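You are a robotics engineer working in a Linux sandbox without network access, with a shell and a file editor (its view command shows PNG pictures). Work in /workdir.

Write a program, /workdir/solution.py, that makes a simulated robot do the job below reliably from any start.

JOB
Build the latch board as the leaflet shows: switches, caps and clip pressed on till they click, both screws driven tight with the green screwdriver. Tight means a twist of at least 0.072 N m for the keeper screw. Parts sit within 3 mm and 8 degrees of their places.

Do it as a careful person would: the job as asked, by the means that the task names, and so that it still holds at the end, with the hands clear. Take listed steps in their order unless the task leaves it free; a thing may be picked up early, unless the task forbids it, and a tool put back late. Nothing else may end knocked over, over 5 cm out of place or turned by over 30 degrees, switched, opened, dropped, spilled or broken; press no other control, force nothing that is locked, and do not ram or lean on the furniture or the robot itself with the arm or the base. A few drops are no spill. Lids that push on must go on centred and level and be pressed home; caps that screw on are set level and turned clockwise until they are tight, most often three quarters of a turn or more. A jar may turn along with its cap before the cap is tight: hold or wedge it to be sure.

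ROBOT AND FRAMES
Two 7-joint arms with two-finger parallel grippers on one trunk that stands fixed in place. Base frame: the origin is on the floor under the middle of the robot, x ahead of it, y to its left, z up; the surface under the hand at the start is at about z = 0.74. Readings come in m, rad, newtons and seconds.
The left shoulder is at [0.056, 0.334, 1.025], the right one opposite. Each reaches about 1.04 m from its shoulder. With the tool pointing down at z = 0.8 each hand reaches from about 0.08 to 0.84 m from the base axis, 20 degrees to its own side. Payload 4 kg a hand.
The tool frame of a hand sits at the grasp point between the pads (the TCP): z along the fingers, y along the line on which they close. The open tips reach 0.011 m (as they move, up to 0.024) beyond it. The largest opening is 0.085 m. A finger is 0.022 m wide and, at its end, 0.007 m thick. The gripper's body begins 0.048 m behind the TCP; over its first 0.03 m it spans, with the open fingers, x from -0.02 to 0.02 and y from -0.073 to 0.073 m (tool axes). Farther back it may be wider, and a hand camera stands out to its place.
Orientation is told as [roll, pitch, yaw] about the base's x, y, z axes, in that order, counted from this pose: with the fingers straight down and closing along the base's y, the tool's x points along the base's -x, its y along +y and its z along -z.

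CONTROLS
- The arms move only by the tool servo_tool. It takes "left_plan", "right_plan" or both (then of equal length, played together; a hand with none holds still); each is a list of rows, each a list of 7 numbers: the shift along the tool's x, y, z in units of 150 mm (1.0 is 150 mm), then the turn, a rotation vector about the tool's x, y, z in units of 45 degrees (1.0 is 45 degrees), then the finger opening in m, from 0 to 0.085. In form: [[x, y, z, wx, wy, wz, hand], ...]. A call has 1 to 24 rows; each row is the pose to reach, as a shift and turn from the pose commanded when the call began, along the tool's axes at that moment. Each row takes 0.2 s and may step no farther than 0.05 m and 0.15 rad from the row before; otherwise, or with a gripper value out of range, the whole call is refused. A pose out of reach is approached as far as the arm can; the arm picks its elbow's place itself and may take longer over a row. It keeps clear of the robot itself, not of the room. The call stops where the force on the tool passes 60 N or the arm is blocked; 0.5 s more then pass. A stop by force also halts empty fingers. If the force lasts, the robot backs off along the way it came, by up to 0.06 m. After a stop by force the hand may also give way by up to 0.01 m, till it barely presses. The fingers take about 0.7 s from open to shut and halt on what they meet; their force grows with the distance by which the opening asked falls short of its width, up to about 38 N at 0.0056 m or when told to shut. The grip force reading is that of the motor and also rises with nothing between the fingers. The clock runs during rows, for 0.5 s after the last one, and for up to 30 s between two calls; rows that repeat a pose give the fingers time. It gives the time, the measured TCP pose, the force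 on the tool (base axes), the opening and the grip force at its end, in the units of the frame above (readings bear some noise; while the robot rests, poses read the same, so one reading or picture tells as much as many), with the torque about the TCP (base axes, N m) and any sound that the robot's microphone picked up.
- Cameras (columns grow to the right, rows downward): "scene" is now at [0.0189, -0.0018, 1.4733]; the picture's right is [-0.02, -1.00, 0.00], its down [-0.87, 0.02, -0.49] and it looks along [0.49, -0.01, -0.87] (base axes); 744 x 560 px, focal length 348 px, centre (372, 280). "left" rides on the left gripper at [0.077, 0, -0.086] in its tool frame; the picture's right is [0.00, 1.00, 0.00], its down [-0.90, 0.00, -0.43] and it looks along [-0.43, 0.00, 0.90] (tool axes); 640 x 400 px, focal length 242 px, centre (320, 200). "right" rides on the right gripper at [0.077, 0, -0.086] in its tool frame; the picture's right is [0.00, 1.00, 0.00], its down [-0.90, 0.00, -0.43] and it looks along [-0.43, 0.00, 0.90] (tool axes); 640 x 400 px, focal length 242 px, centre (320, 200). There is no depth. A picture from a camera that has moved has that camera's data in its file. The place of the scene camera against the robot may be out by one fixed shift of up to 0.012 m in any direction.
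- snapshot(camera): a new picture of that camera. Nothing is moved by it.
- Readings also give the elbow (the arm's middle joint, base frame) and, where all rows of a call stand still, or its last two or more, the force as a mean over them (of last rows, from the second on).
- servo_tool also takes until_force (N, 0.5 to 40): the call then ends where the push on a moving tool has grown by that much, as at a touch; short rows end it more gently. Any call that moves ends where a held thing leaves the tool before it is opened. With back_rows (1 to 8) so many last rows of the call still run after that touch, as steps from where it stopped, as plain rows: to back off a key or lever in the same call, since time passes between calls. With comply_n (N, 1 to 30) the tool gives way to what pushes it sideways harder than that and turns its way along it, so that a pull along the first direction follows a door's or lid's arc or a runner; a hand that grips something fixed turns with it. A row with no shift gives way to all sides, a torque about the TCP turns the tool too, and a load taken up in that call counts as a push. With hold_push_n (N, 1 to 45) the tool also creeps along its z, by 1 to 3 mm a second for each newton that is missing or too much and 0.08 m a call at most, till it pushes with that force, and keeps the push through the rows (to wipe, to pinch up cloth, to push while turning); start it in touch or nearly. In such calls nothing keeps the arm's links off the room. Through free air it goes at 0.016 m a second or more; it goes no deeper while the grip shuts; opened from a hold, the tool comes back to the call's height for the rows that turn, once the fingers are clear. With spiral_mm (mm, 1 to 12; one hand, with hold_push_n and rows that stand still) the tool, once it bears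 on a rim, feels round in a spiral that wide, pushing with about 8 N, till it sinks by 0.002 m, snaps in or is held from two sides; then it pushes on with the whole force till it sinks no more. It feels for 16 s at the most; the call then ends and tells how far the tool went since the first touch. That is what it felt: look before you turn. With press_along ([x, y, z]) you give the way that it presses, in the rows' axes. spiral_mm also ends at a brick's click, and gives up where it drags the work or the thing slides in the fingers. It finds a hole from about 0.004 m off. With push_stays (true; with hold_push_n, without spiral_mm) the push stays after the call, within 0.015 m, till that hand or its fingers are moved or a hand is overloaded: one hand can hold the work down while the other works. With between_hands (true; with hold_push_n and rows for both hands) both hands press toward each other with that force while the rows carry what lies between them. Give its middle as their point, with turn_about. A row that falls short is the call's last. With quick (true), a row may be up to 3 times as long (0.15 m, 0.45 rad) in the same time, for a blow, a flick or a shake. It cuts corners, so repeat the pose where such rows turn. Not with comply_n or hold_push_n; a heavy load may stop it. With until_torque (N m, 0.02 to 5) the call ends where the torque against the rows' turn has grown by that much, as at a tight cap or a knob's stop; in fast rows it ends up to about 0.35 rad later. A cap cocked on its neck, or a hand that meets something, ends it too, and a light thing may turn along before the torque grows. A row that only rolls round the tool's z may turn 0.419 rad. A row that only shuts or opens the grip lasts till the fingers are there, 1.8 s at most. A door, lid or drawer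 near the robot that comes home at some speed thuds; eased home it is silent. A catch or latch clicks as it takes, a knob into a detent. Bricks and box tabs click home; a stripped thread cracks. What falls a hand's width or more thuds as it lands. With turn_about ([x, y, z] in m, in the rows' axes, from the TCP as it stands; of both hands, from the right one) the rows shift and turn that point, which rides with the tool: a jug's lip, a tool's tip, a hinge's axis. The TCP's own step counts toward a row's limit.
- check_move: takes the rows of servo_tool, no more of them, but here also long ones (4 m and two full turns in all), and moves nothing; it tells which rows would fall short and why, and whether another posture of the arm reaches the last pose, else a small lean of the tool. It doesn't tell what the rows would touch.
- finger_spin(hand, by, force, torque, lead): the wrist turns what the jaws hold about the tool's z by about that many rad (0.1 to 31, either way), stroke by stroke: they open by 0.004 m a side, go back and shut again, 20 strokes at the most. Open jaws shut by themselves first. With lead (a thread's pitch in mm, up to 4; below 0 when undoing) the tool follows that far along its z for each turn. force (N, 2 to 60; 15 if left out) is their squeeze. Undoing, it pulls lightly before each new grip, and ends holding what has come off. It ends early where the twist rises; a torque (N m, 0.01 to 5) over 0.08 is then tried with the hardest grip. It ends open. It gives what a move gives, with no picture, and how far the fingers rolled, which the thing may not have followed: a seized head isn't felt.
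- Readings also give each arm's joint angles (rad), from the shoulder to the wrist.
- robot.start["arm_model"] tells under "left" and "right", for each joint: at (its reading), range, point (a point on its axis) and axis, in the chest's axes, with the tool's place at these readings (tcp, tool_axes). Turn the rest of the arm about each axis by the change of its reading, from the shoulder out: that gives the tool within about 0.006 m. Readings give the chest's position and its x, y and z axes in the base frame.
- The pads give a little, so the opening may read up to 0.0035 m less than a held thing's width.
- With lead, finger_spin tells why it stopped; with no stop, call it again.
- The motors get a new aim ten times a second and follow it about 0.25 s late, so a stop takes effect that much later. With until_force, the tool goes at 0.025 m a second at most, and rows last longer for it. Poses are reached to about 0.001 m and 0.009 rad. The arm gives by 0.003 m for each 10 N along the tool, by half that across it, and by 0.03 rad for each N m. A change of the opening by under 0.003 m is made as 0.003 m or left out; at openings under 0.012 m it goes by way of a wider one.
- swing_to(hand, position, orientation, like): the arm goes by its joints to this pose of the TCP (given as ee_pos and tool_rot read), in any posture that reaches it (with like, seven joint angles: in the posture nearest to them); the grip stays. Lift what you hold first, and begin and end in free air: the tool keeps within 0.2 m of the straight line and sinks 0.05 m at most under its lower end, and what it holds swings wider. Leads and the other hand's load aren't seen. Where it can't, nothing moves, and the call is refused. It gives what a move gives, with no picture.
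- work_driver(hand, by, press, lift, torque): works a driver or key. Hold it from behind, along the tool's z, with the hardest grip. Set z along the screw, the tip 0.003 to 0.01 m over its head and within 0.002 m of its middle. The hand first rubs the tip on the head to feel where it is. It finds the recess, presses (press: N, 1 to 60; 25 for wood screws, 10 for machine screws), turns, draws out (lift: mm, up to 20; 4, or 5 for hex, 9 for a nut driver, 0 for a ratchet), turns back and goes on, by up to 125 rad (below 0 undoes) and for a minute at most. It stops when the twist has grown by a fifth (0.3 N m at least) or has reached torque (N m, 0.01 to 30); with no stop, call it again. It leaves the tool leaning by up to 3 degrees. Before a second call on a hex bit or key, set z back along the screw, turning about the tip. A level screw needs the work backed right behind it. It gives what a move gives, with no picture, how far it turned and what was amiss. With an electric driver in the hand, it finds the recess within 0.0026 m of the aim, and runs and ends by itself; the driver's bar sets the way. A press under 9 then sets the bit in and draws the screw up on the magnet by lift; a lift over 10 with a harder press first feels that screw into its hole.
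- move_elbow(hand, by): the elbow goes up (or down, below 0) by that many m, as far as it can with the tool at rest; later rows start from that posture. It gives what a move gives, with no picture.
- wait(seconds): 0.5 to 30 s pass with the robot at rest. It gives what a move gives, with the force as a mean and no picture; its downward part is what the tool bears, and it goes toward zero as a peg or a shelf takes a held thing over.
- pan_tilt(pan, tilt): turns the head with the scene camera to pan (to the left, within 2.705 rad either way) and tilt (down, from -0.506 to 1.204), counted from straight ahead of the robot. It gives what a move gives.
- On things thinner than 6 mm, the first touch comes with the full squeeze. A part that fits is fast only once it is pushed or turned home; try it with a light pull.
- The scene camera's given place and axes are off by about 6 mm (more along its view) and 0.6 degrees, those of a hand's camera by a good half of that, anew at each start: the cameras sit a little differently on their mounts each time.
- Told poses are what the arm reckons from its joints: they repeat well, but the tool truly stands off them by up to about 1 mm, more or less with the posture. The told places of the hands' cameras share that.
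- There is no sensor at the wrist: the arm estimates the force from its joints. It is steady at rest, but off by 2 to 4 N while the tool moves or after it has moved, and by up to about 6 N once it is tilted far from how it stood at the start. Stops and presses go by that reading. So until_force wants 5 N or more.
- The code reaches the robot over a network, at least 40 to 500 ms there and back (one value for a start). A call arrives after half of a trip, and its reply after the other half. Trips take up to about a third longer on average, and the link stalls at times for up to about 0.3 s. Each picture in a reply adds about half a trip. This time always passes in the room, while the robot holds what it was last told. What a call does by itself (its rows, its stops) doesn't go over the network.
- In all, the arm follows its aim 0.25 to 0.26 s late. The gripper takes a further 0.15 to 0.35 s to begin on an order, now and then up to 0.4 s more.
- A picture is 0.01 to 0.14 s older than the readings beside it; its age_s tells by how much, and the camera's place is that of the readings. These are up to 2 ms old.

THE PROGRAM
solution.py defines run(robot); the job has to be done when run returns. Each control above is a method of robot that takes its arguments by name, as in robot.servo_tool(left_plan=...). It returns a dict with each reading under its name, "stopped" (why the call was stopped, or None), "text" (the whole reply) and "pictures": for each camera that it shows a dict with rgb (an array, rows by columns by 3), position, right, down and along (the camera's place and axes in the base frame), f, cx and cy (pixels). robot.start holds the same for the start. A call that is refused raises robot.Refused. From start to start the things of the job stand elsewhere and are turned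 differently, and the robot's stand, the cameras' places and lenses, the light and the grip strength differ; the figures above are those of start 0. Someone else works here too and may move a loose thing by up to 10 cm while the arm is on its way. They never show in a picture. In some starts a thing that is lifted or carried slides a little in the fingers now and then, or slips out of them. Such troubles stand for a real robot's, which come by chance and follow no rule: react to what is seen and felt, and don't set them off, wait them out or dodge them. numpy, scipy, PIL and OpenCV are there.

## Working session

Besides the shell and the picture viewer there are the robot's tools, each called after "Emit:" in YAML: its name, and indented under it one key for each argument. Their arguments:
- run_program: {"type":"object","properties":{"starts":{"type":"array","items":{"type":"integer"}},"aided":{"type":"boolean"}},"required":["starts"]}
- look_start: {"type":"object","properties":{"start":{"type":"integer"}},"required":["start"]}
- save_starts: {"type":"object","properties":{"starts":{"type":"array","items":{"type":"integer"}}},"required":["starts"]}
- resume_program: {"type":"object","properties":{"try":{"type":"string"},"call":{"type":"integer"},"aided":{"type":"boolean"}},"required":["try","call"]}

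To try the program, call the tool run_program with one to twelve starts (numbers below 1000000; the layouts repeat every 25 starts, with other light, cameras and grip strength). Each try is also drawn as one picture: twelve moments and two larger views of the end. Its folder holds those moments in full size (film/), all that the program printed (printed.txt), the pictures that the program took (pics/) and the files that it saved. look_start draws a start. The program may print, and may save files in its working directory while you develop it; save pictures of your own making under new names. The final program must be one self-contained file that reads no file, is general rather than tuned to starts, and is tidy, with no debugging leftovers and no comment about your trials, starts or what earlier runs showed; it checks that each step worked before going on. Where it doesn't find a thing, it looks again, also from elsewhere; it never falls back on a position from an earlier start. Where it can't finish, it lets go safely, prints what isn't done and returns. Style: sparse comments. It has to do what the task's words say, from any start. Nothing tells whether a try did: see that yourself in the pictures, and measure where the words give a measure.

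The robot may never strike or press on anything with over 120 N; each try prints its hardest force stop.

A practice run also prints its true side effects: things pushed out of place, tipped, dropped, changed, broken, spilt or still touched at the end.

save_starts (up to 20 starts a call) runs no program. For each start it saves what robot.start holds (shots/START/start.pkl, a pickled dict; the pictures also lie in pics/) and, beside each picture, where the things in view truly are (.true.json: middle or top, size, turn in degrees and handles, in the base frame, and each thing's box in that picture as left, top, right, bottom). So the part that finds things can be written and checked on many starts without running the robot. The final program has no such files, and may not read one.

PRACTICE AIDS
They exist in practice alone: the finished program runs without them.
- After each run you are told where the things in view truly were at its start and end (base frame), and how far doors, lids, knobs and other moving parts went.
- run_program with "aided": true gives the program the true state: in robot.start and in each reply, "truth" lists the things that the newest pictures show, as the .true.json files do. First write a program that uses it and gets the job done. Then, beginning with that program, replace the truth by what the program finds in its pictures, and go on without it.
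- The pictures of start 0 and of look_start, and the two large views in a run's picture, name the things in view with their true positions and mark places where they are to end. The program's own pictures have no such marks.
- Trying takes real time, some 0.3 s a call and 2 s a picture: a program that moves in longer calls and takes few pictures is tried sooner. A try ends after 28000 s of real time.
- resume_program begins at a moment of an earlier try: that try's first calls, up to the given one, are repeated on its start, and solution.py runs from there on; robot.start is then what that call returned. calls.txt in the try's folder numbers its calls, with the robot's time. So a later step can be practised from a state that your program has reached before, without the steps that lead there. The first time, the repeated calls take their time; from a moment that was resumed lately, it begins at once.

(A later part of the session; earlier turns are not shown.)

```bash
cd /workdir; cat src/90_driver.py
```

```text
# ---------------------------------------------------------------- driving the screws

TIP = np.array([108, 0, 0]) * MM
STROKE = 1.5 * np.pi
MOST_LEAN = 15 * DEG
FLATS = 30.4 * MM
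BEHIND = [pose([-0.047, 0, 0], np.c_[s * EY, s * EZ, EX]) for s in (1, -1)]
NECK = pose([-0.006, 0, 0.002], np.c_[EX, -EY, -EZ])
AFTER, BESIDE = (0, 0, -0.075), (0.04, 0, -0.05)


def exchange(giver):
    """Where the driver passes between the hand at its neck and the hand behind it."""
    x, z = unit([0, giver.side, -1]), unit([0, giver.side, 1])
    return pose([0.5, 0, 0.86], np.c_[x, np.cross(z, x), z])


def stance(arm, place, tip):
    """How the hand stands as a stroke begins at this place, and its lean, which is no more than the reach asks."""
    across = np.cross(-EZ, unit((place - arm.shoulder) * [1, 1, 0]))
    for lean in np.arange(0, 25, 0.5) * DEG:
        R = rot(across * lean) @ DOWN
        reach, _, _, twist = arm.posture(pose(place + 0.012 * EZ - R @ tip, R))
        if reach < 0.712:
            break
    return R @ rot(-EZ * (twist + STROKE / 2 + 0.2)), lean


def strip(view, T, along, across):
    """The colours on a grid (mm) along the driver's axis and across it, and the direction across."""
    side = unit(np.cross(T[:3, 0], view.eye - T[:3, 3]))
    uv = view.pixels(apply(T, np.outer(along, EX) * MM)[:, None] + np.outer(across, side) * MM).astype(np.float32)
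    return cv2.remap(view.rgb, uv[..., 0], uv[..., 1], cv2.INTER_LINEAR), side


def centre_bit(views, T):
    """Corrects the driver's pose in the hand by where its black bit shows from three sides."""
    across, rows, offsets, lengths = np.arange(-10, 10.1, 0.25), [], [], []
    for view in views:
        colours, side = strip(view, T, np.arange(97, 120, 0.25), across)
        grey = colours.mean(2)
        behind, black = np.percentile(grey, [50, 2])
        if black > 0.6 * behind:
            return T
        dark = np.clip(2 * (behind - grey) / (behind - black) - 0.5, 0, 1)
        rows.append([*side[:2], 1])
        offsets.append(dark.sum(0) @ across / dark.sum() * MM)
        lengths.append((dark.sum() / 16 / 5.6 - 8.8) * MM)
    tip, aside = apply(T, TIP), np.linalg.solve(rows, offsets) * [1, 1, 0]
    return shifted(pose(R=rot(np.cross(tip, aside) / (tip @ tip))) @ T, T[:3, 0] * np.mean(lengths))


def shaft_score(view, T):
    """How well a pose suits the shiny shaft, which looks alike all along and unlike what lies beside it."""
    across, score = np.arange(-6, 6.1, 0.25), 0
    logs = np.log(strip(view, T, np.arange(100, 48, -2), across)[0] + 8)
    s = cv2.GaussianBlur(np.dstack([logs.mean(2) / 2, logs[..., ::2] - logs[..., 1:2]]), (0, 0), 0.1, sigmaY=0.75)
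    change = np.sqrt(np.mean(np.sum((s[2:] - s[:-2]) ** 2, 2), 0)) + 1e-6
    for out in (across - 2.9, -across - 2.9):
        step = np.linalg.norm(s[:, np.abs(out - 0.55) < 0.55].mean(1) - s[:, np.abs(out + 0.55) < 0.55].mean(1), axis=1)
        score += np.log(change[np.abs(out - 0.8) < 0.8].mean() / change[np.abs(out + 0.8) < 0.8].mean())
        score += 3 * np.mean(step / (step + 0.08))
    return score


def head_lean(views, P):
    """How far the head of a screw that has not caught in its thread stands aside from this pose."""
    steps = sorted(itertools.product(np.arange(-4.5, 5, 1.5), repeat=2), key=np.linalg.norm)[:37]
    fits = [fit(HEAD, P @ at(*step), views, slack([1, 1, 0.3], 0.01), reaches=(2, 1.5, 1.5)) for step in steps]
    T, found = max(fits, key=lambda f: f[1])
    return (T - P)[:3, 3] * [1, 1, 0] * (found > fits[0][1] + 0.14)


class Job(Fitter):
    """Adds the work with the screwdriver."""

    def __init__(self, robot):
        super().__init__(robot)
        self.driver_home = None

    def fit_driver(self, arm, views, others, freedom):
        """Finds the driver in a hand from views that are given in that hand's frame."""
        starts = [turn(EY, pitch * DEG) @ arm.load.T for pitch in (0, -3, 3, -7, 7, -12, 12, -18, 18)]
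        starts += [arm.load.T @ at(x, 0) for x in (-5, 5)]
        T, found = max((fit(DRIVER, T, views, freedom, others=others, reaches=(8, 6, 4, 3, 2, 1.5), about=np.zeros(3))
                        for T in starts), key=lambda f: f[1])
        if found < 0.3:
            raise Trouble("the screwdriver does not show where the hand should hold it")
        arm.load.T = T

    def measure_driver(self, arm):
        views = [a.look().seen_from(arm.T) for a in self.arms]
        hands = [(gripper(a.opening), inv(arm.T) @ a.T) for a in self.arms]
        self.fit_driver(arm, views, hands, slack([3, 0.5, 3], [0.5, 3, 0.5]))

    def true_up(self, arm):
        """Measures the tip from three sides with the other hand's camera, so that the camera's errors cancel."""
        views = []
        for twist in np.copysign(2 * np.pi / 3, arm.twist) * np.array([1, 0, -1]):
            arm.roll(twist - arm.twist)
            views.append(self.other(arm).look().seen_from(arm.T))
        self.fit_driver(arm, views, [(gripper(arm.opening), np.eye(4))], slack([2, 1, 2], [1.5, 2, 0.5]))
        arm.load.T = centre_bit(views, centre_bit(views, arm.load.T))

    def meet(self, giver):
        """Brings the driver to the exchange, and the other hand before it. Gives that hand's grasp."""
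        taker, back = self.other(giver), giver.wields
        D = exchange(taker if back else giver)
        self.travel(giver, D @ inv(giver.load.T))
        G = NECK if back else min(BEHIND, key=lambda G: taker.strain(D @ G))
        self.travel(taker, D @ G @ pose(BESIDE if back else AFTER), 0.055, alone=False)
        return G

    def seize(self, arm, tries):
        """Shuts the hand on the handle, rolled on till the pads lie on its flats. Gives the turn that undoes that."""
        start, step, widths = arm.T, -np.copysign(np.pi / 8, arm.twist), []
        while True:
            k = len(widths) if len(widths) < tries else int(np.argmin(widths))
            arm.through(start @ turn(EZ, k * step), rest=1)
            arm.play([start @ turn(EZ, k * step)] * 5, 0.0)
            if arm.opening < FLATS or k < len(widths) or tries == 1:
                return turn(EZ, -k * step)
            widths.append(arm.opening)
            arm.set_grip(0.05)

    def hand_over(self, giver):
        """Passes the driver from a grip at its neck to one from behind, or back."""
        taker, back, G = self.other(giver), giver.wields, self.meet(giver)
        self.measure_driver(giver)
        D = giver.T @ giver.load.T
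        taker.through(D @ G @ pose([0, 0, -0.04]), D @ G, step=0.005, rest=1, until_force=10)
        if not taker.is_at(D @ G, 0.006):
            taker.through(taker.T @ pose([0, 0, -0.07]))
            raise Trouble("the second hand met the screwdriver too soon")
        roll = self.seize(taker, 1 if back else 8)
        if not 0.02 < taker.opening < 0.04:
            taker.set_grip(0.055)
            taker.through(taker.T @ pose([0, 0, -0.07]))
            raise Trouble("the second hand did not close on the screwdriver")
        held = inv(taker.T @ roll) @ D
        held[1, 3] = 0
        giver.load, taker.load, taker.width = None, Part(SCREWDRIVER, 0, held, 1), taker.opening
        giver.set_grip(0.055)
        giver.through(giver.T @ pose([0, 0, -0.03]), giver.T @ pose(AFTER if back else BESIDE), rest=1)
        self.measure_driver(taker)

    def put_driver_down(self):
        for arm in self.arms:
            if arm.wields:
                self.hand_over(arm)
        for arm in self.arms:
            if arm.load and arm.strain(self.driver_home @ inv(arm.load.T)) < 0.9:
                self.lay_down(arm, self.driver_home, 0)
            elif arm.load:
                self.set_aside(arm)

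    def fetch_driver(self, arm):
        """Gets the driver into this hand, held from behind, and measures its tip."""
        if arm.wields:
            self.meet(arm)
        else:
            self.put_driver_down()
            giver = self.other(arm)
            self.take(SCREWDRIVER, [exchange(giver)], giver)
            self.measure_hold(giver, giver.look())
            self.hand_over(giver)
        self.true_up(arm)
        if np.hypot(*apply(arm.load.T, TIP)[:2]) > 0.01:
            self.hand_over(arm)
            raise Trouble("the screwdriver sat askew in the hand")

    def spot_driver(self):
        self.lose(self.find(SCREWDRIVER, self.bench.board[:3, 3])[0])
        return self.find(SCREWDRIVER, self.bench.board[:3, 3])[0]

    def mark_driver(self):
        self.driver_home = self.spot_driver().T

    def return_driver(self):
        self.put_driver_down()
        for _ in range(3):
            driver, home = self.spot_driver(), self.driver_home
            if dist(driver.place, apply(home, SCREWDRIVER.middle)) < 0.02 and driver.T[:3, 0] @ home[:3, 0] > np.cos(12 * DEG):
                return
            self.lay_down(self.take(SCREWDRIVER, [home]).arm, home, 0)
        raise Trouble("the screwdriver would not stay in its place")

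    def head(self, seat):
        return apply(self.bench.board @ seat.local, EZ * 4.2 * MM)

    def aim(self, arm, seat, R):
        """Measures the board from two sides of a screw, and corrects the hand's camera by the difference. Gives the views."""
        tip, views, tools, heads = apply(arm.load.T, TIP), [], [], []
        for side in (R @ rot(EZ * np.pi), R):
            self.travel(arm, pose(self.head(seat) + EZ * 0.012 - side @ tip, side))
            views.append(arm.look())
            tools.append(arm.T)
        drivers = [(DRIVER, T @ arm.load.T) for T in tools]
        if self.riding(views, drivers) is not None:
            self.put_driver_down()
            self.settle_board()
            raise Trouble("the board had ridden up on its fixture")
        for some in (views, views[1:]):
            if max(self.measure_board(some, self.head(seat), drivers) for _ in range(2)) < 0.3:
                raise Trouble("the board does not show where it should lie")
            heads.append(self.head(seat))
        arm.mount = pose(R=rot(np.cross((heads[1] - heads[0]) @ R, tip) / (tip @ tip))) @ arm.mount
        for view, T in zip(views, tools):
            view.T = T @ arm.mount
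        self.measure_board(views, self.head(seat), drivers)
        return views

    def line_up(self, arm, seat, R):
        """Measures the board and the shaft afresh. Gives the hand's pose with the tip on the head."""
        view = arm.look()
        self.measure_board([view], self.head(seat), [(DRIVER, arm.T @ arm.load.T)])
        poses = [turn(EX, a * DEG) @ arm.load.T for a in np.arange(-2.4, 2.41, 0.06)]
        arm.load.T = max(poses, key=functools.partial(shaft_score, view.seen_from(arm.T)))
        return pose(self.head(seat) - R @ apply(arm.load.T, TIP), R)

    def sunk(self, arm, seat):
        """How far the tip stands below where the head began. If it has gone past the head, it is taken out."""
        tip = apply(arm.T @ arm.load.T, TIP) - self.head(seat)
        if -tip[2] > seat.sunk + 3 * MM:
            seat.sunk += MM
            arm.through(shifted(arm.T, unit(tip * [1, 1, 0]) * 3 * MM + EZ * 3 * MM), step=MM, until_force=10)
            arm.through(arm.T @ pose([0, 0, tip[2] - 0.01]), step=3 * MM)
            raise Trouble("the screwdriver slid off the screw")
        return -tip[2]

    def twirl(self, arm, angle, step, torque, drag=0 * EZ):
        """Turns the driver about its tip while pressing; tells whether the twist came up to this torque."""
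        start, tip = arm.T, pose(apply(arm.load.T, TIP))
        poses = [shifted(start @ tip @ turn(EZ, a) @ inv(tip), drag * np.clip(a - 1, 0, 1))
                 for a in np.arange(0, angle + step / 2, step)]
        return "torque grew" in arm.play(poses, hold_push_n=10, until_torque=torque)["text"]

    def withdraw(self, arm, seat):
        """Eases the tip out of a tight screw. If the board rises with it, it is set down and the tip wiggled."""
        start, board = arm.T, self.bench.board
        far = apply(board, seat.local[:3, 3] * [-1, 1, 0])
        for wiggle in (0, 0.04, 0.1):
            arm.play([shifted(start @ turn(EZ, -wiggle * (k % 2)), EZ * 0.3 * MM * min(k, 20)) for k in range(23)])
            others = self.on_board() + [(DRIVER, arm.T @ arm.load.T)]
            T, _ = fit(BOARD, board, [arm.look()], slack([1.5, 1.5, 0.2], [0.5, 2, 0.5]), board[:3, :3], others, about=far)
            if (T @ seat.local - board @ seat.local)[2, 3] < 2.2 * MM:
                break
            arm.through(start, step=MM, until_force=10)

    def wielder(self, seat):
        """The arm for a screw: the same for both, unless it would have to lean too far."""
        def lean(arm, x):
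            return stance(arm, apply(self.bench.board, seat.local[:3, 3] * [x, 1, 1]), 0.162 * EZ)[1]
        arm = min(self.arms, key=lambda a: max(lean(a, 1), lean(a, -1)) - DEG * a.wields)
        return arm if lean(arm, 1) < MOST_LEAN + DEG * arm.wields else self.other(arm)

    def drive(self, seat):
        """Turns a screw in, stroke by stroke, till it stalls three times running."""
        arm, heights, stalled = self.wielder(seat), [], False
        self.fetch_driver(arm)
        R = stance(arm, self.head(seat), apply(arm.load.T, TIP))[0]
        views = self.aim(arm, seat, R)
        lean = head_lean(views, self.bench.board @ seat.local)
        while len(heights) < 4 or min(heights[-3:]) < min(heights[:-3]) - 0.3 * MM:
            T = shifted(self.line_up(arm, seat, R), lean)
            for _ in range(2):
                arm.through(shifted(T, EZ * 0.004), rest=2)
            arm.feel_down(shifted(T, -EZ * (seat.sunk + 4 * MM)), 5)
            self.sunk(arm, seat)
            stopped = self.twirl(arm, STROKE, 0.14, 0.3, -lean)
            tight = stopped and all(self.twirl(arm, 0.8, 0.08, 0.22) for _ in range(2))
            depth, lean = self.sunk(arm, seat), 0 * lean
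            seat.sunk = max(seat.sunk, depth)
            heights.append(arm.T[2, 3])
            self.report(len(heights), apply(arm.T @ arm.load.T, TIP) - self.head(seat), tight)
            if stopped:
                self.withdraw(arm, seat)
            else:
                arm.rise(0.004, step=MM)
            arm.rise(T[2, 3] + 0.012 - arm.T[2, 3])
            if tight and (depth > 4.5 * MM or stalled):
                return arm.rise(0.02)
            stalled = tight
            arm.roll(0.4 - (angle_about(T[:3, 0], arm.T[:3, 0], T[:3, 2]) + 0.4) % (2 * np.pi))
        raise Trouble("the screw does not follow the screwdriver")

    def report(self, *a):
        pass

    def finish(self):
        """Puts away what the hands hold, and parks them."""
        with contextlib.suppress(Trouble):
            self.insist(self.put_driver_down if self.driver_home is not None else self.recover, tries=3)
        for arm in self.arms:
            with contextlib.suppress(Trouble):
                self.insist(self.park, arm, tries=3)


def run(robot):
    job = Job(robot)
    steps = ([("find the board and the parts", job.survey)]
             + [(f"seat the {seat.kind.name}", functools.partial(job.install, seat)) for seat in job.seats]
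             + [("find the screwdriver", job.mark_driver)]
             + [("drive a screw tight", functools.partial(job.drive, seat)) for seat in job.seats[-2:]]
             + [("put the screwdriver back", job.return_driver), ("see that the board lies flat", job.settle_board)])
    try:
        while steps:
            job.insist(steps[0][1])
            steps.pop(0)
    except Trouble:
        print("not done:", ", ".join(name for name, _ in steps))
    job.finish()
```

```bash
cd /workdir; cat src/00_head.py src/40_arm.py src/50_kinds.py
```

```text
"""Builds the latch board: finds the parts, seats them in the leaflet's order and drives the two screws."""
import contextlib
import functools
import itertools

import cv2
import numpy as np
from scipy import ndimage
from scipy.spatial import ConvexHull
from scipy.spatial.transform import Rotation

MM = 0.001
DEG = np.pi / 180
EX, EY, EZ = np.eye(3)


# ---------------------------------------------------------------- poses (4 x 4 matrices)

def pose(p=(0, 0, 0), R=None):
    T = np.eye(4)
    T[:3, 3] = p
    if R is not None:
        T[:3, :3] = R
    return T


def rot(vector):
    return Rotation.from_rotvec(np.asarray(vector, float)).as_matrix()


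def rotvec(R):
    return Rotation.from_matrix(R[:3, :3]).as_rotvec()


def turn(axis, angle):
    return pose(R=rot(np.asarray(axis, float) * angle))


def inv(T):
    return pose(-T[:3, :3].T @ T[:3, 3], T[:3, :3].T)


def apply(T, points):
    return np.asarray(points) @ T[:3, :3].T + T[:3, 3]


def shifted(T, d):
    return pose(T[:3, 3] + d, T[:3, :3])


def unit(v):
    v = np.asarray(v, float)
    return v / np.maximum(np.linalg.norm(v, axis=-1, keepdims=True), 1e-12)


def wrap(angle):
    return (angle + np.pi) % (2 * np.pi) - np.pi


def dist(a, b):
    return float(np.linalg.norm(np.asarray(a) - b))


# ---------------------------------------------------------------- the arms

TABLE = 0.74
UPPER_ARM, FOREARM, HAND = 0.4208, 0.3143, 0.3105
ELBOW_UP = [-0.2, 0.45, -0.75, 1.45, 0.3, 1.45, 2.55]


class Trouble(Exception):
    """A step did not work."""


class Dropped(Trouble):
    """What the hand held has left it."""

    def __init__(self, kind, place):
        super().__init__(f"the {kind.name} slipped out")
        self.kind, self.place = kind, np.r_[place[:2], TABLE]


def facing(yaw, pitch=0.0):
    """Fingers down, then pitched toward the camera's side, then turned about the vertical."""
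    return rot(EZ * yaw) @ rot(EY * pitch) @ DOWN


def angle_about(a, b, axis):
    return np.arctan2(np.sum(np.cross(a, b) * axis, -1), np.sum(a * b, -1))


def between(A, B, share):
    return pose(A[:3, 3] + share * (B[:3, 3] - A[:3, 3]), A[:3, :3] @ rot(share * rotvec(inv(A) @ B)))


def line(A, B, step=0.04, swing=0.13):
    n = int(np.ceil(max(dist(A[:3, 3], B[:3, 3]) / step, np.linalg.norm(rotvec(inv(A) @ B)) / swing, 1)))
    return [between(A, B, (k + 1) / n) for k in range(n)]


class Link:
    """The robot, with its newest readings and the count of the snaps that it has heard."""

    def __init__(self, robot):
        self.robot, self.readings, self.snaps = robot, dict(robot.start), 0

    def call(self, control, **arguments):
        try:
            reply = getattr(self.robot, control)(**arguments)
        except self.robot.Refused as refusal:
            raise Trouble(f"{control} was refused: {refusal}")
        self.readings.update(reply)
        self.snaps += "heard: snap" in reply["text"]
        return reply


class Arm:
    """bound: how far to its own side the middle of its elbow or wrist may go."""

    def __init__(self, link, name, scene):
        self.link, self.name, self.side = link, name, 1 if name == "left" else -1
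        joints = link.robot.start["arm_model"][name]["point"]
        self.shoulder = np.array(joints[1]) + link.robot.start["chest position"]
        self.bound = table_end(scene, self.side) - 0.12
        self.mount, self.mat, self.grip = CAMERA, None, WIDE
        self.load, self.width = None, 0.0

    def reading(self, key):
        return np.array(self.link.readings[f"{self.name}_{key}"], float)

    @property
    def T(self):
        return pose(self.reading("ee_pos"), Rotation.from_euler("xyz", self.reading("tool_rot")).as_matrix() @ DOWN)

    @property
    def opening(self):
        return float(self.reading("opening"))

    @property
    def twist(self):
        return self.side * self.reading("joint angles")[6]

    @property
    def tangled(self):
        """Whether its shoulder or its wrist is bent the other way than `posture` takes it to be."""
        joints = self.reading("joint angles")
        return abs(joints[0]) > 1.9 or abs(joints[2]) > 2.2 or joints[5] < 0.1

    @property
    def wields(self):
        """Whether it holds the screwdriver from behind."""
        return bool(self.load and self.load.kind is SCREWDRIVER and self.load.T[2, 0] > 0.9)

    @property
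    def swivel(self):
        """How far the elbow is swung outward from its highest place."""
        top, wrist = self.limbs(self.T, 0)
        u, elbow = unit(wrist), self.reading("elbow") - self.shoulder
        return -self.side * angle_about(top - u * (top @ u), elbow, u)

    def limbs(self, T, swivel):
        """The elbow and the wrist, from the shoulder, at a pose of the tool."""
        wrist = T[..., :3, 3] - HAND * T[..., :3, 2] - self.shoulder
        d, u = np.linalg.norm(wrist, axis=-1, keepdims=True), unit(wrist)
        up = unit(EZ - u * u[..., 2:])
        bulge = up * np.cos(swivel) + self.side * np.cross(up, u) * np.sin(swivel)
        part = np.clip((d * d + UPPER_ARM ** 2 - FOREARM ** 2) / (2 * d), 0, UPPER_ARM - 1e-6)
        return u * part + bulge * np.sqrt(UPPER_ARM ** 2 - part ** 2), wrist

    def posture(self, T):
        """Distance from shoulder to wrist, and the three wrist angles, with the elbow up and a little out."""
        z, (elbow, wrist) = T[..., :3, 2], self.limbs(T, 20 * DEG)
        forearm = unit(wrist - elbow)
        hinge = unit(np.cross(forearm, z))
        return (np.linalg.norm(wrist, axis=-1), angle_about(unit(np.cross(elbow, wrist)), hinge, forearm),
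                np.arccos(np.clip(np.sum(forearm * z, -1), -1, 1)), angle_about(-hinge, T[..., :3, 1], z))

    def strain(self, T):
        """How awkward a pose is: 0 is easy, and from 1 on it counts as out of reach."""
        d, roll, bend, twist = self.posture(T)
        outward = self.side * (T[..., 1, 3] - HAND * T[..., 1, 2]) - self.bound
        return np.max([(d - 0.68) / 0.042, (0.33 - d) / 0.05, (np.abs(roll) - 1.5) / 0.6, (0.7 - bend) / 0.25,
                       (bend - 1.6) / 0.3, (np.abs(twist) - 2.4) / 0.6, outward / 0.04 + 1, 0 * d], 0)

    def safe_rows(self, poses):
        """Through how many of these poses the elbow stays within bounds, however it drifts on the way."""
        swivel, last = self.swivel, self.T
        for k, T in enumerate(poses):
            swivel += 0.6 * np.linalg.norm(rotvec(inv(last) @ T)) + dist(last[:3, 3], T[:3, 3])
            if self.side * (self.shoulder + self.limbs(T, min(swivel, np.pi / 2))[0])[1] > self.bound:
                return k
            last = T
        return len(poses)

    def spare_elbow(self, poses):
        """Raises the elbow if the next poses could take it out of bounds. Gives how many of them to run now."""
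        if self.safe_rows(poses) < min(len(poses), 6) and self.swivel > 10 * DEG:
            rise = (self.shoulder + self.limbs(self.T, 0)[0] - self.reading("elbow"))[2]
            self.check_load(self.link.call("move_elbow", hand=self.name, by=float(rise) + 0.005))
        return min(max(self.safe_rows(poses), 2), len(poses))

    def play(self, poses, grip=None, **options):
        """Runs through the poses. Rows count from the commanded pose, for which the measured one stands in."""
        self.grip = self.grip if grip is None else float(np.clip(grip, 0, WIDE))
        start, poses, reply = self.T, list(poses), None
        while poses:
            count = 24 if options else self.spare_elbow(poses[:24])
            steps = [inv(start) @ T for T in poses[:count]]
            rows = [[*map(float, S[:3, 3] / 0.15), *map(float, rotvec(S) / (np.pi / 4)), self.grip] for S in steps]
            reply = self.servo(rows, **options)
            if reply["stopped"]:
                break
            start, poses = poses[:count][-1], poses[count:]
        return reply

    def servo(self, rows, **options):
        reply = self.link.call("servo_tool", **{f"{self.name}_plan": rows}, **options)
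        self.check_load(reply)
        return reply

    def check_load(self, reply):
        if self.load and ("left the tool" in reply["text"] or self.opening < 0.4 * self.width):
            load, self.load = self.load, None
            raise Dropped(load.kind, apply(self.T @ load.T, load.kind.middle))

    def roll(self, angle):
        angles = np.linspace(0, angle, int(np.ceil(abs(angle) / 0.4)) + 1)
        return self.servo([[0, 0, 0, 0, 0, float(a / (np.pi / 4)), self.grip] for a in [*angles, angle]])

    def through(self, *stops, grip=None, rest=0, step=0.04, **options):
        """Goes in straight lines from stop to stop."""
        poses = []
        for A, B in zip((self.T,) + stops, stops):
            poses += line(A, B, step) + [B]
        return self.play(poses[:-1] + poses[-1:] * rest, grip, **options)

    def route(self, start, goal, twist=None):
        """A straight way on which the hand rolls the way that the last joint allows."""
        za, zb = start[:3, 2], goal[:3, 2]
        tilt = unit(np.cross(za, zb)) * np.arccos(np.clip(za @ zb, -1, 1))
        roll = angle_about(rot(tilt) @ start[:3, 0], goal[:3, 0], zb)

        def way(roll, n):
            return [pose(start[:3, 3] + s * (goal[:3, 3] - start[:3, 3]), rot(s * tilt) @ start[:3, :3] @ rot(s * roll * EZ))
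                    for s in np.arange(n + 1) / n]
        twists = np.unwrap(self.posture(np.array(way(roll, 30)))[3])
        twist = twists[0] if twist is None else twist
        roll -= 2 * np.pi * np.round((twists[-1] + twist + wrap(twists[0] - twist) - twists[0]) / (2 * np.pi))
        n = max(dist(start[:3, 3], goal[:3, 3]) / 0.04, np.hypot(roll, np.linalg.norm(tilt)) / 0.14, 1)
        return way(roll, int(np.ceil(n)))[1:]

    def is_at(self, goal, within=0.004, degrees=2.5):
        return dist(self.T[:3, 3], goal[:3, 3]) < within and np.linalg.norm(rotvec(inv(self.T) @ goal)) < degrees * DEG

        return self.play([self.T] * 3, opening)

    def rise(self, by, **options):
        return self.through(shifted(self.T, EZ * by), rest=1, **options)

    def feel_down(self, to, force=6):
        """Sinks slowly toward a pose; tells whether it met something on the way."""
        return bool(self.through(to, step=2.5 * MM, rest=1, until_force=force)["stopped"])

    def push(self, force, rows=8, **options):
        self.play([self.T] * rows, hold_push_n=force, press_along=[float(k) for k in -self.T[2, :3]], **options)

    def look(self):
        view = View(self.link.call("snapshot", camera=self.name)["pictures"][self.name], self.T @ self.mount)
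        for solid in gripper(self.opening).solids[4:]:
            view.paint(solid, self.T, view.blind)
        view.blind = cv2.dilate(view.blind, np.ones((3, 3), np.uint8))
        return view

    def calibrate(self, least):
        """Finds where the camera sits on the hand, from the pads at several openings."""
        shots = []
        for opening in (0.055, 0.012, 0.03, WIDE):
            self.play([self.T] * 5, opening)
            picture = self.link.call("snapshot", camera=self.name)["pictures"][self.name]
            shots.append((View(picture, CAMERA), pad_lines(self.opening)))
        mount, found = fit_mount(shots)
        if found < least:
            raise Trouble(f"the {self.name} hand's pads do not show clearly")
        self.mount = mount


# ---------------------------------------------------------------- kinds of parts

# Colours as (log red / green, log blue / green), less those of the mat.
TINTS = {"mat": (0, 0), "plain": (0.16, 0.12), "red": (0.98, 0.02), "orange": (0.66, -0.45), "wood": (0.39, -0.27),
         "yellow": (0.34, -0.84), "blue": (-0.17, 0.55), "green": (-0.45, -0.36)}
UPRIGHT, UPSIDE_DOWN, ON_EDGE, ON_END = np.eye(4), turn(EX, np.pi), turn(EX, -np.pi / 2), turn(EY, np.pi / 2)


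class Grip:
    """A way to pinch a part, in mm. lean: how far (degrees) the hand may lean if it is to seat the part from
    this grip; None if the grip only serves to lay the part down another way."""

    def __init__(self, point, axis, width, lean=None):
        self.point, self.axis, self.width, self.lean = np.array(point) * MM, axis, width * MM, lean


class Kind:
    """rests: the ways it can lie, each with the turn after which it looks the same again. It is seated from
    the first of them, and the first `usual` are the likely ones."""

    def __init__(self, name, shape, tint, rests, grips, usual=1):
        self.name, self.shape, self.tint, self.grips, self.usual = name, shape, tint, grips, usual
        self.rests = []
        for T, period in rests:
            corners = apply(T, shape.corners)
            low, high = corners.min(0), corners.max(0)
            self.rests.append((pose(-np.r_[(low + high)[:2] / 2, low[2]]) @ T, period * DEG))
        self.middle = (shape.corners.min(0) + shape.corners.max(0)) / 2
        self.radius = float(np.linalg.norm(shape.corners - self.middle, axis=1).max())
        self.skin = np.vstack([solid.skin(1.5 * MM) for solid in shape.solids])
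        self.volume = sum(ConvexHull(solid.corners).volume for solid in shape.solids)

    def lying(self, rest, x, y, yaw):
        return pose([x, y, TABLE], rot(EZ * yaw)) @ self.rests[rest][0]


def switch_kind(name, tint):
    return Kind(name, SWITCH, tint, [(UPRIGHT, 360), (UPSIDE_DOWN, 360), (ON_EDGE, 360), (inv(ON_END), 360)],
                [Grip((6.5, 0, 5), EY, 17.2, 30), Grip((0, 0, 5), EZ, 10)])


BLACK_SWITCH, GREY_SWITCH = switch_kind("black switch", "plain"), switch_kind("grey switch", "plain")
RED_SWITCH = switch_kind("red switch", "red")
CAM_LEVER = Kind("cam lever", LEVER, "orange", [(UPRIGHT, 360), (UPSIDE_DOWN, 360), (ON_EDGE @ UPSIDE_DOWN, 360)],
                 [Grip((-12.5, 2, 4.4), EX, 41, 25), Grip((0, 0, 4.4), EY, 16), Grip((-14, 0, 4.4), EZ, 8.8)])
LATCH_SLIDE = Kind("latch slide", SLIDE, "plain", [(UPRIGHT, 360), (UPSIDE_DOWN, 360), (ON_EDGE, 360)],
                   [Grip((x, 0, 4.5), EY, 16, 30) for x in (0, -20, 15)] + [Grip((0, 0, 4.5), EZ, 9)])
PUSH_CAP = Kind("cap", CAP, "blue", [(UPRIGHT, 0), (ON_END, 360), (UPSIDE_DOWN, 0)], [Grip((0, 0, 5), EY, 14, 25)])
WIRE_CLIP = Kind("clip", CLIP, "green", [(UPRIGHT, 180), (ON_END, 360), (ON_EDGE, 360), (UPSIDE_DOWN, 180)],
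                 [Grip((0, 0, 9), EX, 14, 25), Grip((0, 0, 9), EY, 14, 25)], usual=3)
RETURN_SPRING = Kind("spring", SPRING, "plain", [(UPRIGHT, 180)], [Grip((0, 0, 0), EY, 9.7, 25)])
KEEPER_BAR = Kind("keeper bar", BAR, "yellow", [(UPRIGHT, 180), (ON_EDGE, 180)],
                  [Grip((x, 0, 4), EY, 12.4, 30) for x in (0, -30, 30)] + [Grip((x, 0, 4), EY, 12.4) for x in (-60, 60)]
                  + [Grip((0, 0, 4), EZ, 8)])
KEEPER_SCREW = Kind("screw", SCREW, "plain", [(turn(EY, 81 * DEG), 360), (UPSIDE_DOWN, 0)], [Grip((0, 0, 2), EY, 8, 7)])
SCREWDRIVER = Kind("screwdriver", DRIVER, "green", [(turn(EY, 4 * DEG), 360)],
                   [Grip((-6, 0, 0), EY, 25, 12), Grip((-6, 0, 7), EY, 25)]
                   + [Grip((x, 0, z), EY, 32) for x in (-50, -70) for z in (0, 7)])
KINDS = (BLACK_SWITCH, RED_SWITCH, GREY_SWITCH, CAM_LEVER, LATCH_SLIDE, PUSH_CAP, WIRE_CLIP, RETURN_SPRING, KEEPER_BAR,
         KEEPER_SCREW, SCREWDRIVER)
SHINY = (KEEPER_SCREW, RETURN_SPRING)
TERMINALS = np.array([(x, y, 6) for x in (18, 20, 22) for y in (-4, 4)]) * MM
```

```bash
cd /workdir; cat src/30_models.py; cat dev/trace.py; cat dev/fin.py
```

```text
# ---------------------------------------------------------------- the things of the job

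def at(x, y, z=0, yaw=0):
    return pose(np.array([x, y, z]) * MM, rot(EZ * yaw * DEG))


def hole(x, y, r, z):
    return level(oval(x, y, r, 16), z), EZ


def band(x, r):
    loop = np.c_[np.full(24, x), oval(0, 0, r)]
    return [(np.array([a, b]), unit((a + b) * [0, 1, 1])) for a, b in zip(loop, np.roll(loop, -1, 0))]


def board_shape():
    solids = [prism(rect(-104, 104, -46, 50, 4), -4, 0), box(69, 75, -3, 3, 0, 5)]
    marks = []
    for x in (-58, 0, 58):
        solids += [prism(oval(x + s * 11.1, 30 - s * 5.15, 1.25, 16), 0, 6.6) for s in (-1, 1)]
        marks += [(level(rect(x - 16.5 - w, x + 16.5 + w, 19.5 - w, 40.5 + w, 1.5 + w), 0.01), EZ) for w in (-0.7, 0.7)]
    for x in (-94, 94):
        solids.append(prism(oval(x, 30, 6.85), 0, 11))
        marks.append(hole(x, 30, 2.74, 11))
    solids += [prism(oval(x, y, 3), 0, 15) for x, y in POSTS]
    solids += [prism(oval(x, y, 1.4, 16), 0, 4.5) for x in (-53, 7) for y in (-5.8, 5.8)]
    solids += [box(69.2, 98.8, y, y + 3.1, 0, 4) for y in (-38.5, -24.6)]
    solids += [box(x, x + 3.1, -35.4, -24.6, 0, 4) for x in (69.2, 95.7)]
    shape = Shape(solids, marks)
    return shape.only((shape.points[:, 1] < 45 * MM) & (shape.points[:, 2] > -MM))


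def bar_shape(beyond=-1):
    shape = Shape([prism(rect(-101, 101, -6.2, 6.2, 2.5), 0, 8)], [hole(x, 0, 2.65, 8) for x in (-94, 94)], 0.5 if beyond > 0 else 1)
    return shape.only(np.abs(shape.points[:, 0]) * (1.01 - np.abs(shape.along[:, 0]) ** 8) > beyond * MM)


def slide_shape():
    solids = [prism(rect(-66, 66, -8, 8, 2), 0, 9)]
    for x in (-58.6, 51.7):
        barb = np.array([(3.3, -26), (11.3, -19.8), (11.3, -18.3), (3.3, -18.3)]) + [x, 0]
        solids += [box(x - 3.3, x + 3.3, -26, -8, 0, 9), prism(barb, 0, 9)]
    return Shape(solids, [(level(rect(x - 4.1, x + 4.1, -3.3, 3.3), 9), EZ) for x in (-45, 35)])


POSTS = [(-36, 0), (24, 0), (-45, -30), (35, -30)]
BAR_SEAT, BED = at(0, 30, 11), at(0, -1.9)
BOARD = board_shape()
FIXTURE = Shape([box(-129, 129, -61, 61, -10, -4)] + [prism(oval(x, 0, 4.5, 12), -4, -1, False) for x in (-122.5, 122.5)] + [
    box(*sorted((a * 90, a * 119)), *sorted((b * 35, b * 61)), -4, 3) for a in (-1, 1) for b in (-1, 1)], gap=3)
SWITCH = Shape([prism(rect(-14.6, 14.6, -8.6, 8.6, 1.5), 0, 10), box(-8.9, -6, -11.05, -8.6, 3.5, 6.5),
                box(14.6, 22.5, -4.4, -3.6, 2.8, 7.4), box(14.6, 22.5, 3.6, 4.4, 2.8, 7.4)],
               [hole(-11.1, 5.15, 1.4, 10), hole(11.1, -5.15, 1.4, 10)], 0.5)
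LEVER = Shape([prism(oval(0, 0, 8, 32), 0, 8.8), box(-33, 0, -3.5, 3.5, 0, 8.8), box(-33, -26, 3.5, 16, 0, 8.8)],
              [hole(0, 0, 3.35, 8.8)], 0.5)
SLIDE = slide_shape()
CAP = Shape([lathe([(0, 7), (8.8, 7), (10, 5.8)], n=32)], gap=0.5)
CLIP = Shape([box(-7, 7, -7, 7, 0, 9), box(-7, 7, 3.8, 7, 9, 18), box(-7, 7, -7, -3.8, 9, 18)], gap=0.5)
SPRING = Shape([lathe([(-11, 4.9), (11, 4.9)]).moved(turn(EY, np.pi / 2))], gap=0.5)
BAR, BAR_ENDS = bar_shape(), bar_shape(20)
SCREW = Shape([lathe([(-16, 1.9), (0, 1.9)], n=16), lathe([(0, 4), (3.2, 4), (4.2, 3)])], gap=0.4)
HEAD = Shape(SCREW.solids[1:], gap=0.4)
DRIVER = Shape([lathe(profile).moved(turn(EY, np.pi / 2)) for profile in (
    [(-95.5, 4), (-92, 10.1), (-87, 14.6), (-80, 16.2), (-42, 16), (-28, 14.6), (-16, 12.2)],
    [(-16, 12.2), (0, 12.8), (6, 11.6), (9, 5.5)], [(9, 2.8), (103, 2.8), (108, 0.9)])],
    band(-79, 16.3) + band(-18, 12.7) + band(92, 2.9))


# ---------------------------------------------------------------- the gripper (tool axes)

DOWN = np.diag([-1.0, 1.0, -1.0])
CAMERA = pose([0.0766, 0, -0.0861], rot(-0.4445 * EY) @ rot(np.pi / 2 * EZ))
WIDE = 0.085
PAD = 0.011


def tip_depth(opening):
    """How far the fingertips reach beyond the TCP."""
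    return np.sqrt(0.0575 ** 2 - (opening / 2 - 0.0057) ** 2) - 0.033


@functools.lru_cache(None)
def gripper_shape(mm):
    y, z = mm / 2 + 0.14, tip_depth(mm * MM) / MM
    solids = [lathe([(-350, 46), (-143, 46)], n=12), lathe([(-143, 38), (-72, 38)], n=12),
              box(0, 78, -48, 48, -180, -143), box(55, 100, -23, 23, -120, -74), box(-20, 20, -32, 32, -72, -47)]
    for s in (-1, 1):
        for rings in ([(z - 37.5, 11, y, y + 6.5), (z, 11, y, y + 6.5)],
                      [(z - 38, 8, y + 5, y + 19), (z - 12, 7.5, y + 5, y + 14), (z - 3, 6, y + 5, y + 8)],
                      [(-72, 20, 5, y + 12), (z - 50, 19.5, y + 3, y + 19), (z - 38, 15, y + 5, y + 15)],
                      [(-74, 14, 30, 62 + y / 5), (z - 46, 13.5, y + 18, y + 35)]):
            solids.append(Solid([level(rect(-x, x, *sorted((s * a, s * b))), h) for h, x, a, b in rings]))
    return Shape(solids, gap=3)


def gripper(opening):
    return gripper_shape(int(round(np.clip(opening, 0, WIDE) / MM)))


@functools.lru_cache(None)
def gripper_skin(mm):
    """Close points on the fingers' ends, and sparse ones on the rest."""
    solids = gripper_shape(mm).solids
    ends = np.vstack([s.skin(2 * MM) for s in solids[5:7] + solids[9:11]])
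    cut = tip_depth(mm * MM) - 0.022
    rest = np.vstack([s.skin(0.008) for s in solids])
    return ends[ends[:, 2] > cut], rest[rest[:, 2] <= cut]


def pad_lines(opening):
    """The edges of the pads that the hand's camera sees."""
    y, z = opening / MM / 2 + 0.14, tip_depth(opening) / MM
    lines = [((8, 0, 0), (-8, 0, 0)), ((-11, 0, -5), (-11, 0, -36.5)), ((11, 0.6, -3.67), (11, 5.8, -3.67)),
             ((11, 6.42, -4), (11, 6.42, -12)), ((11, 1.4, -4), (11, 1.4, -36.5)), ((11, 2, -37.5), (11, 4.5, -37.5)),
             ((-11, 0.3, -37.5), (-11, 1.5, -37.5))]
    return Lines([(np.array(line) + [0, y, z]) * [1, s, 1] for line in lines for s in (-1, 1)])


def fit_mount(shots):
    """The camera's pose on the hand and the share of edges found, from (view, pad lines) pairs in the tool's frame."""
    views, shapes = (list(k) for k in zip(*shots))
    eye, across = CAMERA[:3, 3], CAMERA[:3, :3]
    starts = [pose(across @ step * 4 * MM) for step in itertools.product(range(-2, 3), range(-2, 3), np.arange(-3, 4, 1.5))]
    rough = [fit(shapes, T, views, slack(3, 0.01), reaches=(6, 6, 4, 3, 2, 1.5), about=eye) for T in starts]
    T, found = fit(shapes, max(rough, key=lambda r: r[1])[0], views, slack(3, 0.15), reaches=(2, 1.5, 1.5), about=eye)
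    return inv(T) @ CAMERA, found


# ---- development tracing
import re, pickle, traceback, time as _time
np.set_printoptions(precision=1, suppress=True, linewidth=220)
_LOG = open('log.txt', 'w'); _N = [0, 0, 0.0]; _DEPTH = [0]; _JOINTS = []; _JOB = []
def log(*a):
    print(f"{_N[0]:4d} {_N[2]:6.0f} " + ' ' * _DEPTH[0], *a, file=_LOG, flush=True)
def fmt(x):
    if isinstance(x, Arm): return x.name[0].upper()
    if isinstance(x, Kind): return x.name
    if isinstance(x, Seat): return f"<{x.kind.name} {x.local[0,3]*1000:.0f},{x.local[1,3]*1000:.0f}>"
    if isinstance(x, Part): return f"<{x.kind.name} r{x.rest} {x.place[:2]*1000} yaw{np.arctan2(*(x.T@inv(x.kind.rests[x.rest][0]))[1::-1,0])/DEG:.0f} s{x.score:.2f}>"
    if isinstance(x, Transfer): return f"<T {fmt(x.arm)} w{x.grip.width*1000:.0f}/{x.opening*1000:.0f} lean{np.arccos(min(1,-x.tool[2,2]))/DEG:.0f} roll{x.roll/DEG:.0f} st{x.arm.strain(x.tool):.1f} ->{x.rest} g{apply(inv(x.G),x.grip.point)*1000}>"
    if isinstance(x, View): return f"pic{getattr(x,'n','?')}"
    if isinstance(x, np.ndarray) and x.shape == (4, 4): return f"{x[:3,3]*1000}{rotvec(x)/DEG}"
    if isinstance(x, np.ndarray) and x.shape == (3,): return f"{x*1000}"
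    if isinstance(x, np.ndarray): return '..'
    if isinstance(x, (float, np.floating)): return f"{x:.3g}"
    if isinstance(x, (tuple, list)): return '(' + ' '.join(fmt(k) for k in x[:4]) + ')'
    if isinstance(x, (Bench, Shape, Hands, dict)): return ''
    return str(x)[:60]
_call = Link.call
def _traced_call(self, control, **k):
    r = _call(self, control, **k); _N[0] += 1; _N[2] = r.get('time', _N[2])
    if control == 'snapshot': return r
    _JOINTS.append((_N[0], {a: r[a] for a in r if 'joint angles' in a or 'ee_pos' in a or 'tool_rot' in a}))
    hand = k.get('hand') or ('left' if 'left_plan' in k else 'right')
    s = [re.sub(r'; the commanded pose.*', '', l).replace('the force on the tool changed by as much as was asked', 'FORCE') for l in r['text'].split('\n') if not re.match(r'(left|right)[_ ]|chest|head pan|time|stops so far|hardest', l)]
    o = {a: b for a, b in k.items() if 'plan' not in a and a not in ('press_along', 'turn_about', 'like', 'orientation', 'position')}
    if s or o or _VERBOSE: log('.', hand[0], len(k.get(hand + '_plan', [])), o or '', np.array(r[hand + '_ee_pos']) * 1000, 'F', np.array(r[hand + '_wrist_force']), f"Mz{r[hand+'_moment'][2]:.2f} w{r[hand+'_opening']*1000:.1f}", ' | '.join(s)[:260])
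    return r
Link.call = _traced_call; _VERBOSE = False
_look = Arm.look
_VIEWS = []
def _traced_look(self):
    v = _look(self); v.n = _N[0]; _VIEWS.append(dict(n=v.n, arm=self.name, T=self.T, cam=v.T, w=self.opening, f=v.f, centre=v.centre, mat=self.mat, load=self.load and (self.load.kind.name, self.load.T), board=_JOB[0].bench.board, truth=self.link.readings.get('truth'), jpg=cv2.imencode('.png', v.rgb.astype('u1'))[1])); _true_hold(self); return v
Arm.look = _traced_look
def _wrap(owner, name, after=None, before=True):
    f = owner[name] if isinstance(owner, dict) else getattr(owner, name)
    def g(*a, **k):
        if before: log(name, *[fmt(x) for x in a])
        pre = after(a, None, None) if after else None
        _DEPTH[0] += 1
        try: r = f(*a, **k)
        except Exception as e:
            _DEPTH[0] -= 1; log('!!', name, type(e).__name__, e); raise
        _DEPTH[0] -= 1
        if after: log('=', name, after(a, r, pre or 0))
        elif r is not None or not before: log('=', name, fmt(r))
        return r
    if isinstance(owner, dict): owner[name] = g
    else: setattr(owner, name, g)
def _hold(a, r, pre):
    if pre is None: return [a[1].load.T]
    k = a[1].load.kind
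    return f"{fmt(a[2])} ok {r} d{(apply(a[1].load.T,k.middle)-apply(pre[0],k.middle))*1000} r{rotvec(a[1].load.T@inv(pre[0]))/DEG}"
def _board(a, r, pre):
    b = a[0].bench.board
    if pre is None: return [b]
    return f"{fmt(a[1])} found {fmt(r)} d{(apply(b@inv(pre[0]),a[2])-a[2])*1000} r{rotvec(b@inv(pre[0]))/DEG}"
for _n in 'install take pick lay_down insert press shove recover regroup survey inspect lose fetch_driver return_driver drive hand_over thread_bar report set_aside search withdraw finish bed fish retrieve dislodge align_bar seize settle_board drag_bar'.split():
    if hasattr(Job, _n): _wrap(Job, _n)
for _n in 'approach find touch riding sunk'.split(): _wrap(Job, _n, before=False)
_wrap(globals(), 'plan', before=False)
def _drv(a, r, pre):
    if pre is None: return [a[1].load.T]
    return f"found {fmt(r)} tip {apply(a[1].load.T,TIP)*1000} d{(apply(a[1].load.T,TIP)-apply(pre[0],TIP))*1000} r{rotvec(a[1].load.T@inv(pre[0]))/DEG}"
_wrap(Job, 'measure_driver', _drv, False); _wrap(Job, 'true_up', _drv, False); _wrap(Job, 'line_up', lambda a, r, pre: [0] if pre is None else f'tip {apply(a[1].load.T,TIP)*1000} head {a[0].head(a[2])*1000}', False)
def _ver(a, r, pre):
    if pre is None: return [0]
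    P = a[0].bench.board @ a[2].local
    return f"{fmt(a[1])} " + ('NONE' if r is None else f"{(apply(r,a[2].kind.middle)-apply(P,a[2].kind.middle))*1000} r{rotvec(r@inv(P))/DEG}")
_wrap(Job, 'verify', _ver, False)
_NAMES = {'clip': 'wire clip', 'cap': 'push cap', 'spring': 'spring', 'screw': 'keeper screw', 'black switch': 'black micro', 'red switch': 'red micro', 'grey switch': 'grey micro'}
def _true_hold(arm):
    if not arm.load or not arm.link.readings.get('truth'): return
    p = apply(arm.T @ arm.load.T, arm.load.kind.middle); n = _NAMES.get(arm.load.kind.name, arm.load.kind.name)
    c = [t for t in arm.link.readings['truth'] if n in t['name'] and 'centre' in t and dist(t['centre'], p) < 0.03]
    if c:
        t = min(c, key=lambda t: dist(t['centre'], p)); log('  truth in hand', (t['centre'] - p) @ arm.T[:3, :3] * 1000, 'tilt', t.get('tilt'))
_wrap(Job, 'measure_hold', _hold, False); _wrap(Job, 'measure_board', _board, False)
_wrap(Job, 'find_bar', lambda a, r, pre: [0] if pre is None else f"{fmt(a[1])} {fmt(inv(a[0].bench.board @ BAR_SEAT) @ r[0])} {r[1]:.2f}", False)
_wrap(globals(), 'plan_pinch', before=False); _wrap(globals(), 'head_lean', before=False)
_wrap(globals(), 'centre_bit', lambda a, r, pre: [0] if pre is None else f'{apply(a[1],TIP)*1000} -> {apply(r,TIP)*1000}', False)
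_HULLS = []
def _hull(a, r, pre):
    if pre is None: return [0]
    b = a[0].bench
    _HULLS.append(dict(views=[v.n for v in a[0].views], kind=a[0].kind.name, place=a[1], within=a[2], known=a[0]._also, board=b.board, fixture=b.fixture, tape=b.tape, big=b.big, heights=b.heights, seated=len(b.seated), loose=[(p.kind.name, p.rest, p.T) for p in b.loose]))
    pickle.dump(_HULLS, open('hulls.pkl', 'wb'))
    return 'NONE' if r is None else f"{len(r)} mid {r.mean(0)*1000} size {np.ptp(r,axis=0)*1000} low {r[:,2].min()*1000:.1f}"
_wrap(Stray, 'hull', _hull, False)
_sinit = Stray.__init__
def _traced_sinit(self, bench, kind, views, also=()): self._also = list(also); _sinit(self, bench, kind, views, also)
Stray.__init__ = _traced_sinit
def _spose(a, r, pre):
    if pre is None: return [0]
    k = a[0].kind; m = apply(r, k.middle); n = _NAMES.get(k.name, k.name)
    tr = [t for t in _JOB[0].link.readings.get('truth') or [] if n in t['name'] and 'centre' in t and dist(t['centre'], m) < 0.06]
    return f"{m*1000} tilt {np.arccos(np.clip(r[2,2],-1,1))/DEG:.0f} " + ' '.join(f"err {(m-t['centre'])*1000} true tilt {t.get('tilt')}" for t in tr)
_wrap(Stray, 'pose', _spose, False)
_init = Job.__init__
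def _traced_init(self, robot): _init(self, robot); _JOB.append(self)
Job.__init__ = _traced_init
_run = run
def run(robot):
    try: _run(robot)
    except Exception: log(traceback.format_exc()); print(traceback.format_exc()[-150:])
    finally: log('end'); pickle.dump(_JOINTS, open('joints.pkl', 'wb')); pickle.dump(_VIEWS, open('views.pkl', 'wb'))
import sys,glob,pickle,re,numpy as np
for d in sorted(glob.glob(f'/workdir/runs/{sys.argv[1]}*')):
    print('==',d.split('/')[-1])
    L=open(d+'/log.txt').read().split('\n')
    print(' snaps',sum('heard: snap' in l for l in L),'| reports',[' '.join(l.split()[3:]) for l in L if ' report ' in l and 'True' in l], '| n strokes',sum(' report ' in l for l in L))
    for l in L:
        if re.search(r'!! (install|drive|return_driver|recover)|heard: (?!snap)|shove |dislodge |fish |regroup|survey',l) and not l.startswith('   1 '): print('  ',' '.join(l.split())[:60]+' '+' '.join(re.findall(r'heard: [^|]*',l))[:80] if 'heard' in l else '   '+' '.join(l.split())[:150])
    V=pickle.load(open(d+'/views.pkl','rb')); last={}
    for v in V:
        for t in v['truth'] or []:
            if 'centre' in t and ('screw' in t['name'] and 'rest' not in t['name']): last[t['name'],round(t['centre'][1]/0.03) if 'driver' not in t['name'] else 0]=(v['n'],t['centre'],t.get('turn'))
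    print(' ',[(k[0][:7],x[0],[round(c*1000) for c in x[1]]) for k,x in last.items() if 'driver' in k[0] or 0.76<x[1][2]<0.77 and x[0]>V[-1]['n']-200])
```

```bash
cd /workdir; cat runs/036_start13/printed.txt | head -60; ls runs/036_start13; grep -n -i "spring" runs/036_start13/log.txt | head -60
```

```text
trouble: the cap slid in the fingers
trouble: the spring was not on its seat
trouble: the fingers did not close on the spring as they should
trouble: the spring slipped out
trouble: the fingers missed the spring
trouble: the fingers missed the spring
trouble: the fingers missed the spring
trouble: the fingers missed the spring
trouble: the keeper bar slid in the fingers
trouble: the screw slipped out
calls.txt
film
film.png
hulls.pkl
joints.pkl
log.txt
pics
printed.txt
solution.py
views.pkl
254: 324    738  install  <spring 84,-30>
255: 324    738   take  spring ..
256: 324    738    = find (<spring r0 [ 757. -337.] yaw-176 s0.96>)
258: 326    743    = approach <spring r0 [ 753.5 -337.6] yaw-174 s0.87>
259: 326    743    pick  <spring r0 [ 753.5 -337.6] yaw-174 s0.87> <T R w10/22 lean5 roll0 st0.0 ->-1 g[-0.   0.  21.4]>
262: 330    751   insert  R <spring 84,-30> [ 615.  -164.2  759.4][  0.1  -0.  -90.1]
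266: 336    762   bed  <spring 84,-30>
279: 355    801  !! install Trouble the spring was not on its seat
280: 355    801  recover  the spring was not on its seat
281: 355    801  install  <spring 84,-30>
282: 355    801   take  spring ..
283: 355    801    = find (<spring r0 [ 615.3 -164.2] yaw-90 s1.00>)
285: 357    804    = approach <spring r0 [ 618.2 -166.2] yaw-90 s0.88>
286: 357    804    pick  <spring r0 [ 618.2 -166.2] yaw-90 s0.88> <T R w10/22 lean15 roll0 st0.0 ->-1 g[ 0.   0.  23.2]>
288: 361    813    !! pick Trouble the fingers did not close on the spring as they should
289: 361    813   !! take Trouble the fingers did not close on the spring as they should
290: 361    813  !! install Trouble the fingers did not close on the spring as they should
291: 361    813  recover  the fingers did not close on the spring as they should
292: 362    814  install  <spring 84,-30>
293: 362    814   take  spring ..
294: 362    814    = find (<spring r0 [ 618.2 -166.2] yaw-90 s0.88>)
296: 365    822    = approach <spring r0 [ 615.4 -165.7] yaw-91 s0.88>
297: 365    822    pick  <spring r0 [ 615.4 -165.7] yaw-91 s0.88> <T R w10/22 lean5 roll0 st0.0 ->-1 g[ 0.   0.  21.4]>
300: 369    830   insert  R <spring 84,-30> [ 615.3 -164.2  760. ][  0.1  -0.  -90.2]
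303: 372    833   !! insert Dropped the spring slipped out
304: 372    833  !! install Dropped the spring slipped out
305: 372    833  recover  the spring slipped out
306: 372    833   retrieve  spring [ 615.3 -163.   740. ]
307: 372    833    search  spring [ 615.3 -163.   740. ] (0.26 0.2)
313: 376    841    fish  spring [ 615.3 -163.   740. ] ()
337: 400    915    !! fish Trouble the fingers missed the spring
338: 400    915   !! retrieve Trouble the fingers missed the spring
339: 400    915  !! recover Trouble the fingers missed the spring
340: 400    915  recover  the fingers missed the spring
341: 401    916   retrieve  spring [ 615.3 -163.   740. ] () 3
342: 401    916    search  spring [ 615.3 -163.   740. ] (0.26 0.2)
348: 405    924    fish  spring [ 615.3 -163.   740. ] ()
373: 428    988    !! fish Trouble the fingers missed the spring
374: 428    988   !! retrieve Trouble the fingers missed the spring
375: 428    988  !! recover Trouble the fingers missed the spring
376: 428    988  recover  the fingers missed the spring
377: 429    989   retrieve  spring [ 615.3 -163.   740. ] () 2
378: 429    989    search  spring [ 615.3 -163.   740. ] (0.26 0.2)
384: 435   1004    fish  spring [ 615.3 -163.   740. ] ()
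408: 456   1062    !! fish Trouble the fingers missed the spring
409: 456   1062   !! retrieve Trouble the fingers missed the spring
410: 456   1062  !! recover Trouble the fingers missed the spring
411: 456   1062  recover  the fingers missed the spring
412: 457   1064   retrieve  spring [ 615.3 -163.   740. ] () 1
413: 457   1064    search  spring [ 615.3 -163.   740. ] (0.26 0.2)
419: 462   1076    fish  spring [ 615.3 -163.   740. ] ()
443: 483   1136    !! fish Trouble the fingers missed the spring
444: 483   1136   !! retrieve Trouble the fingers missed the spring
445: 483   1136  !! recover Trouble the fingers missed the spring
446: 483   1136  recover  the fingers missed the spring
447: 484   1137  install  <spring 84,-30>
448: 484   1137   take  spring ..
449: 484   1137     search  spring [ 607.6 -298.5  740. ] (0.172 0.172)
455: 488   1146    = find (<spring r0 [ 476.9 -143. ] yaw-134 s0.87>)
457: 490   1151     lose  <spring r0 [ 476.9 -143. ] yaw-134 s0.87>
```

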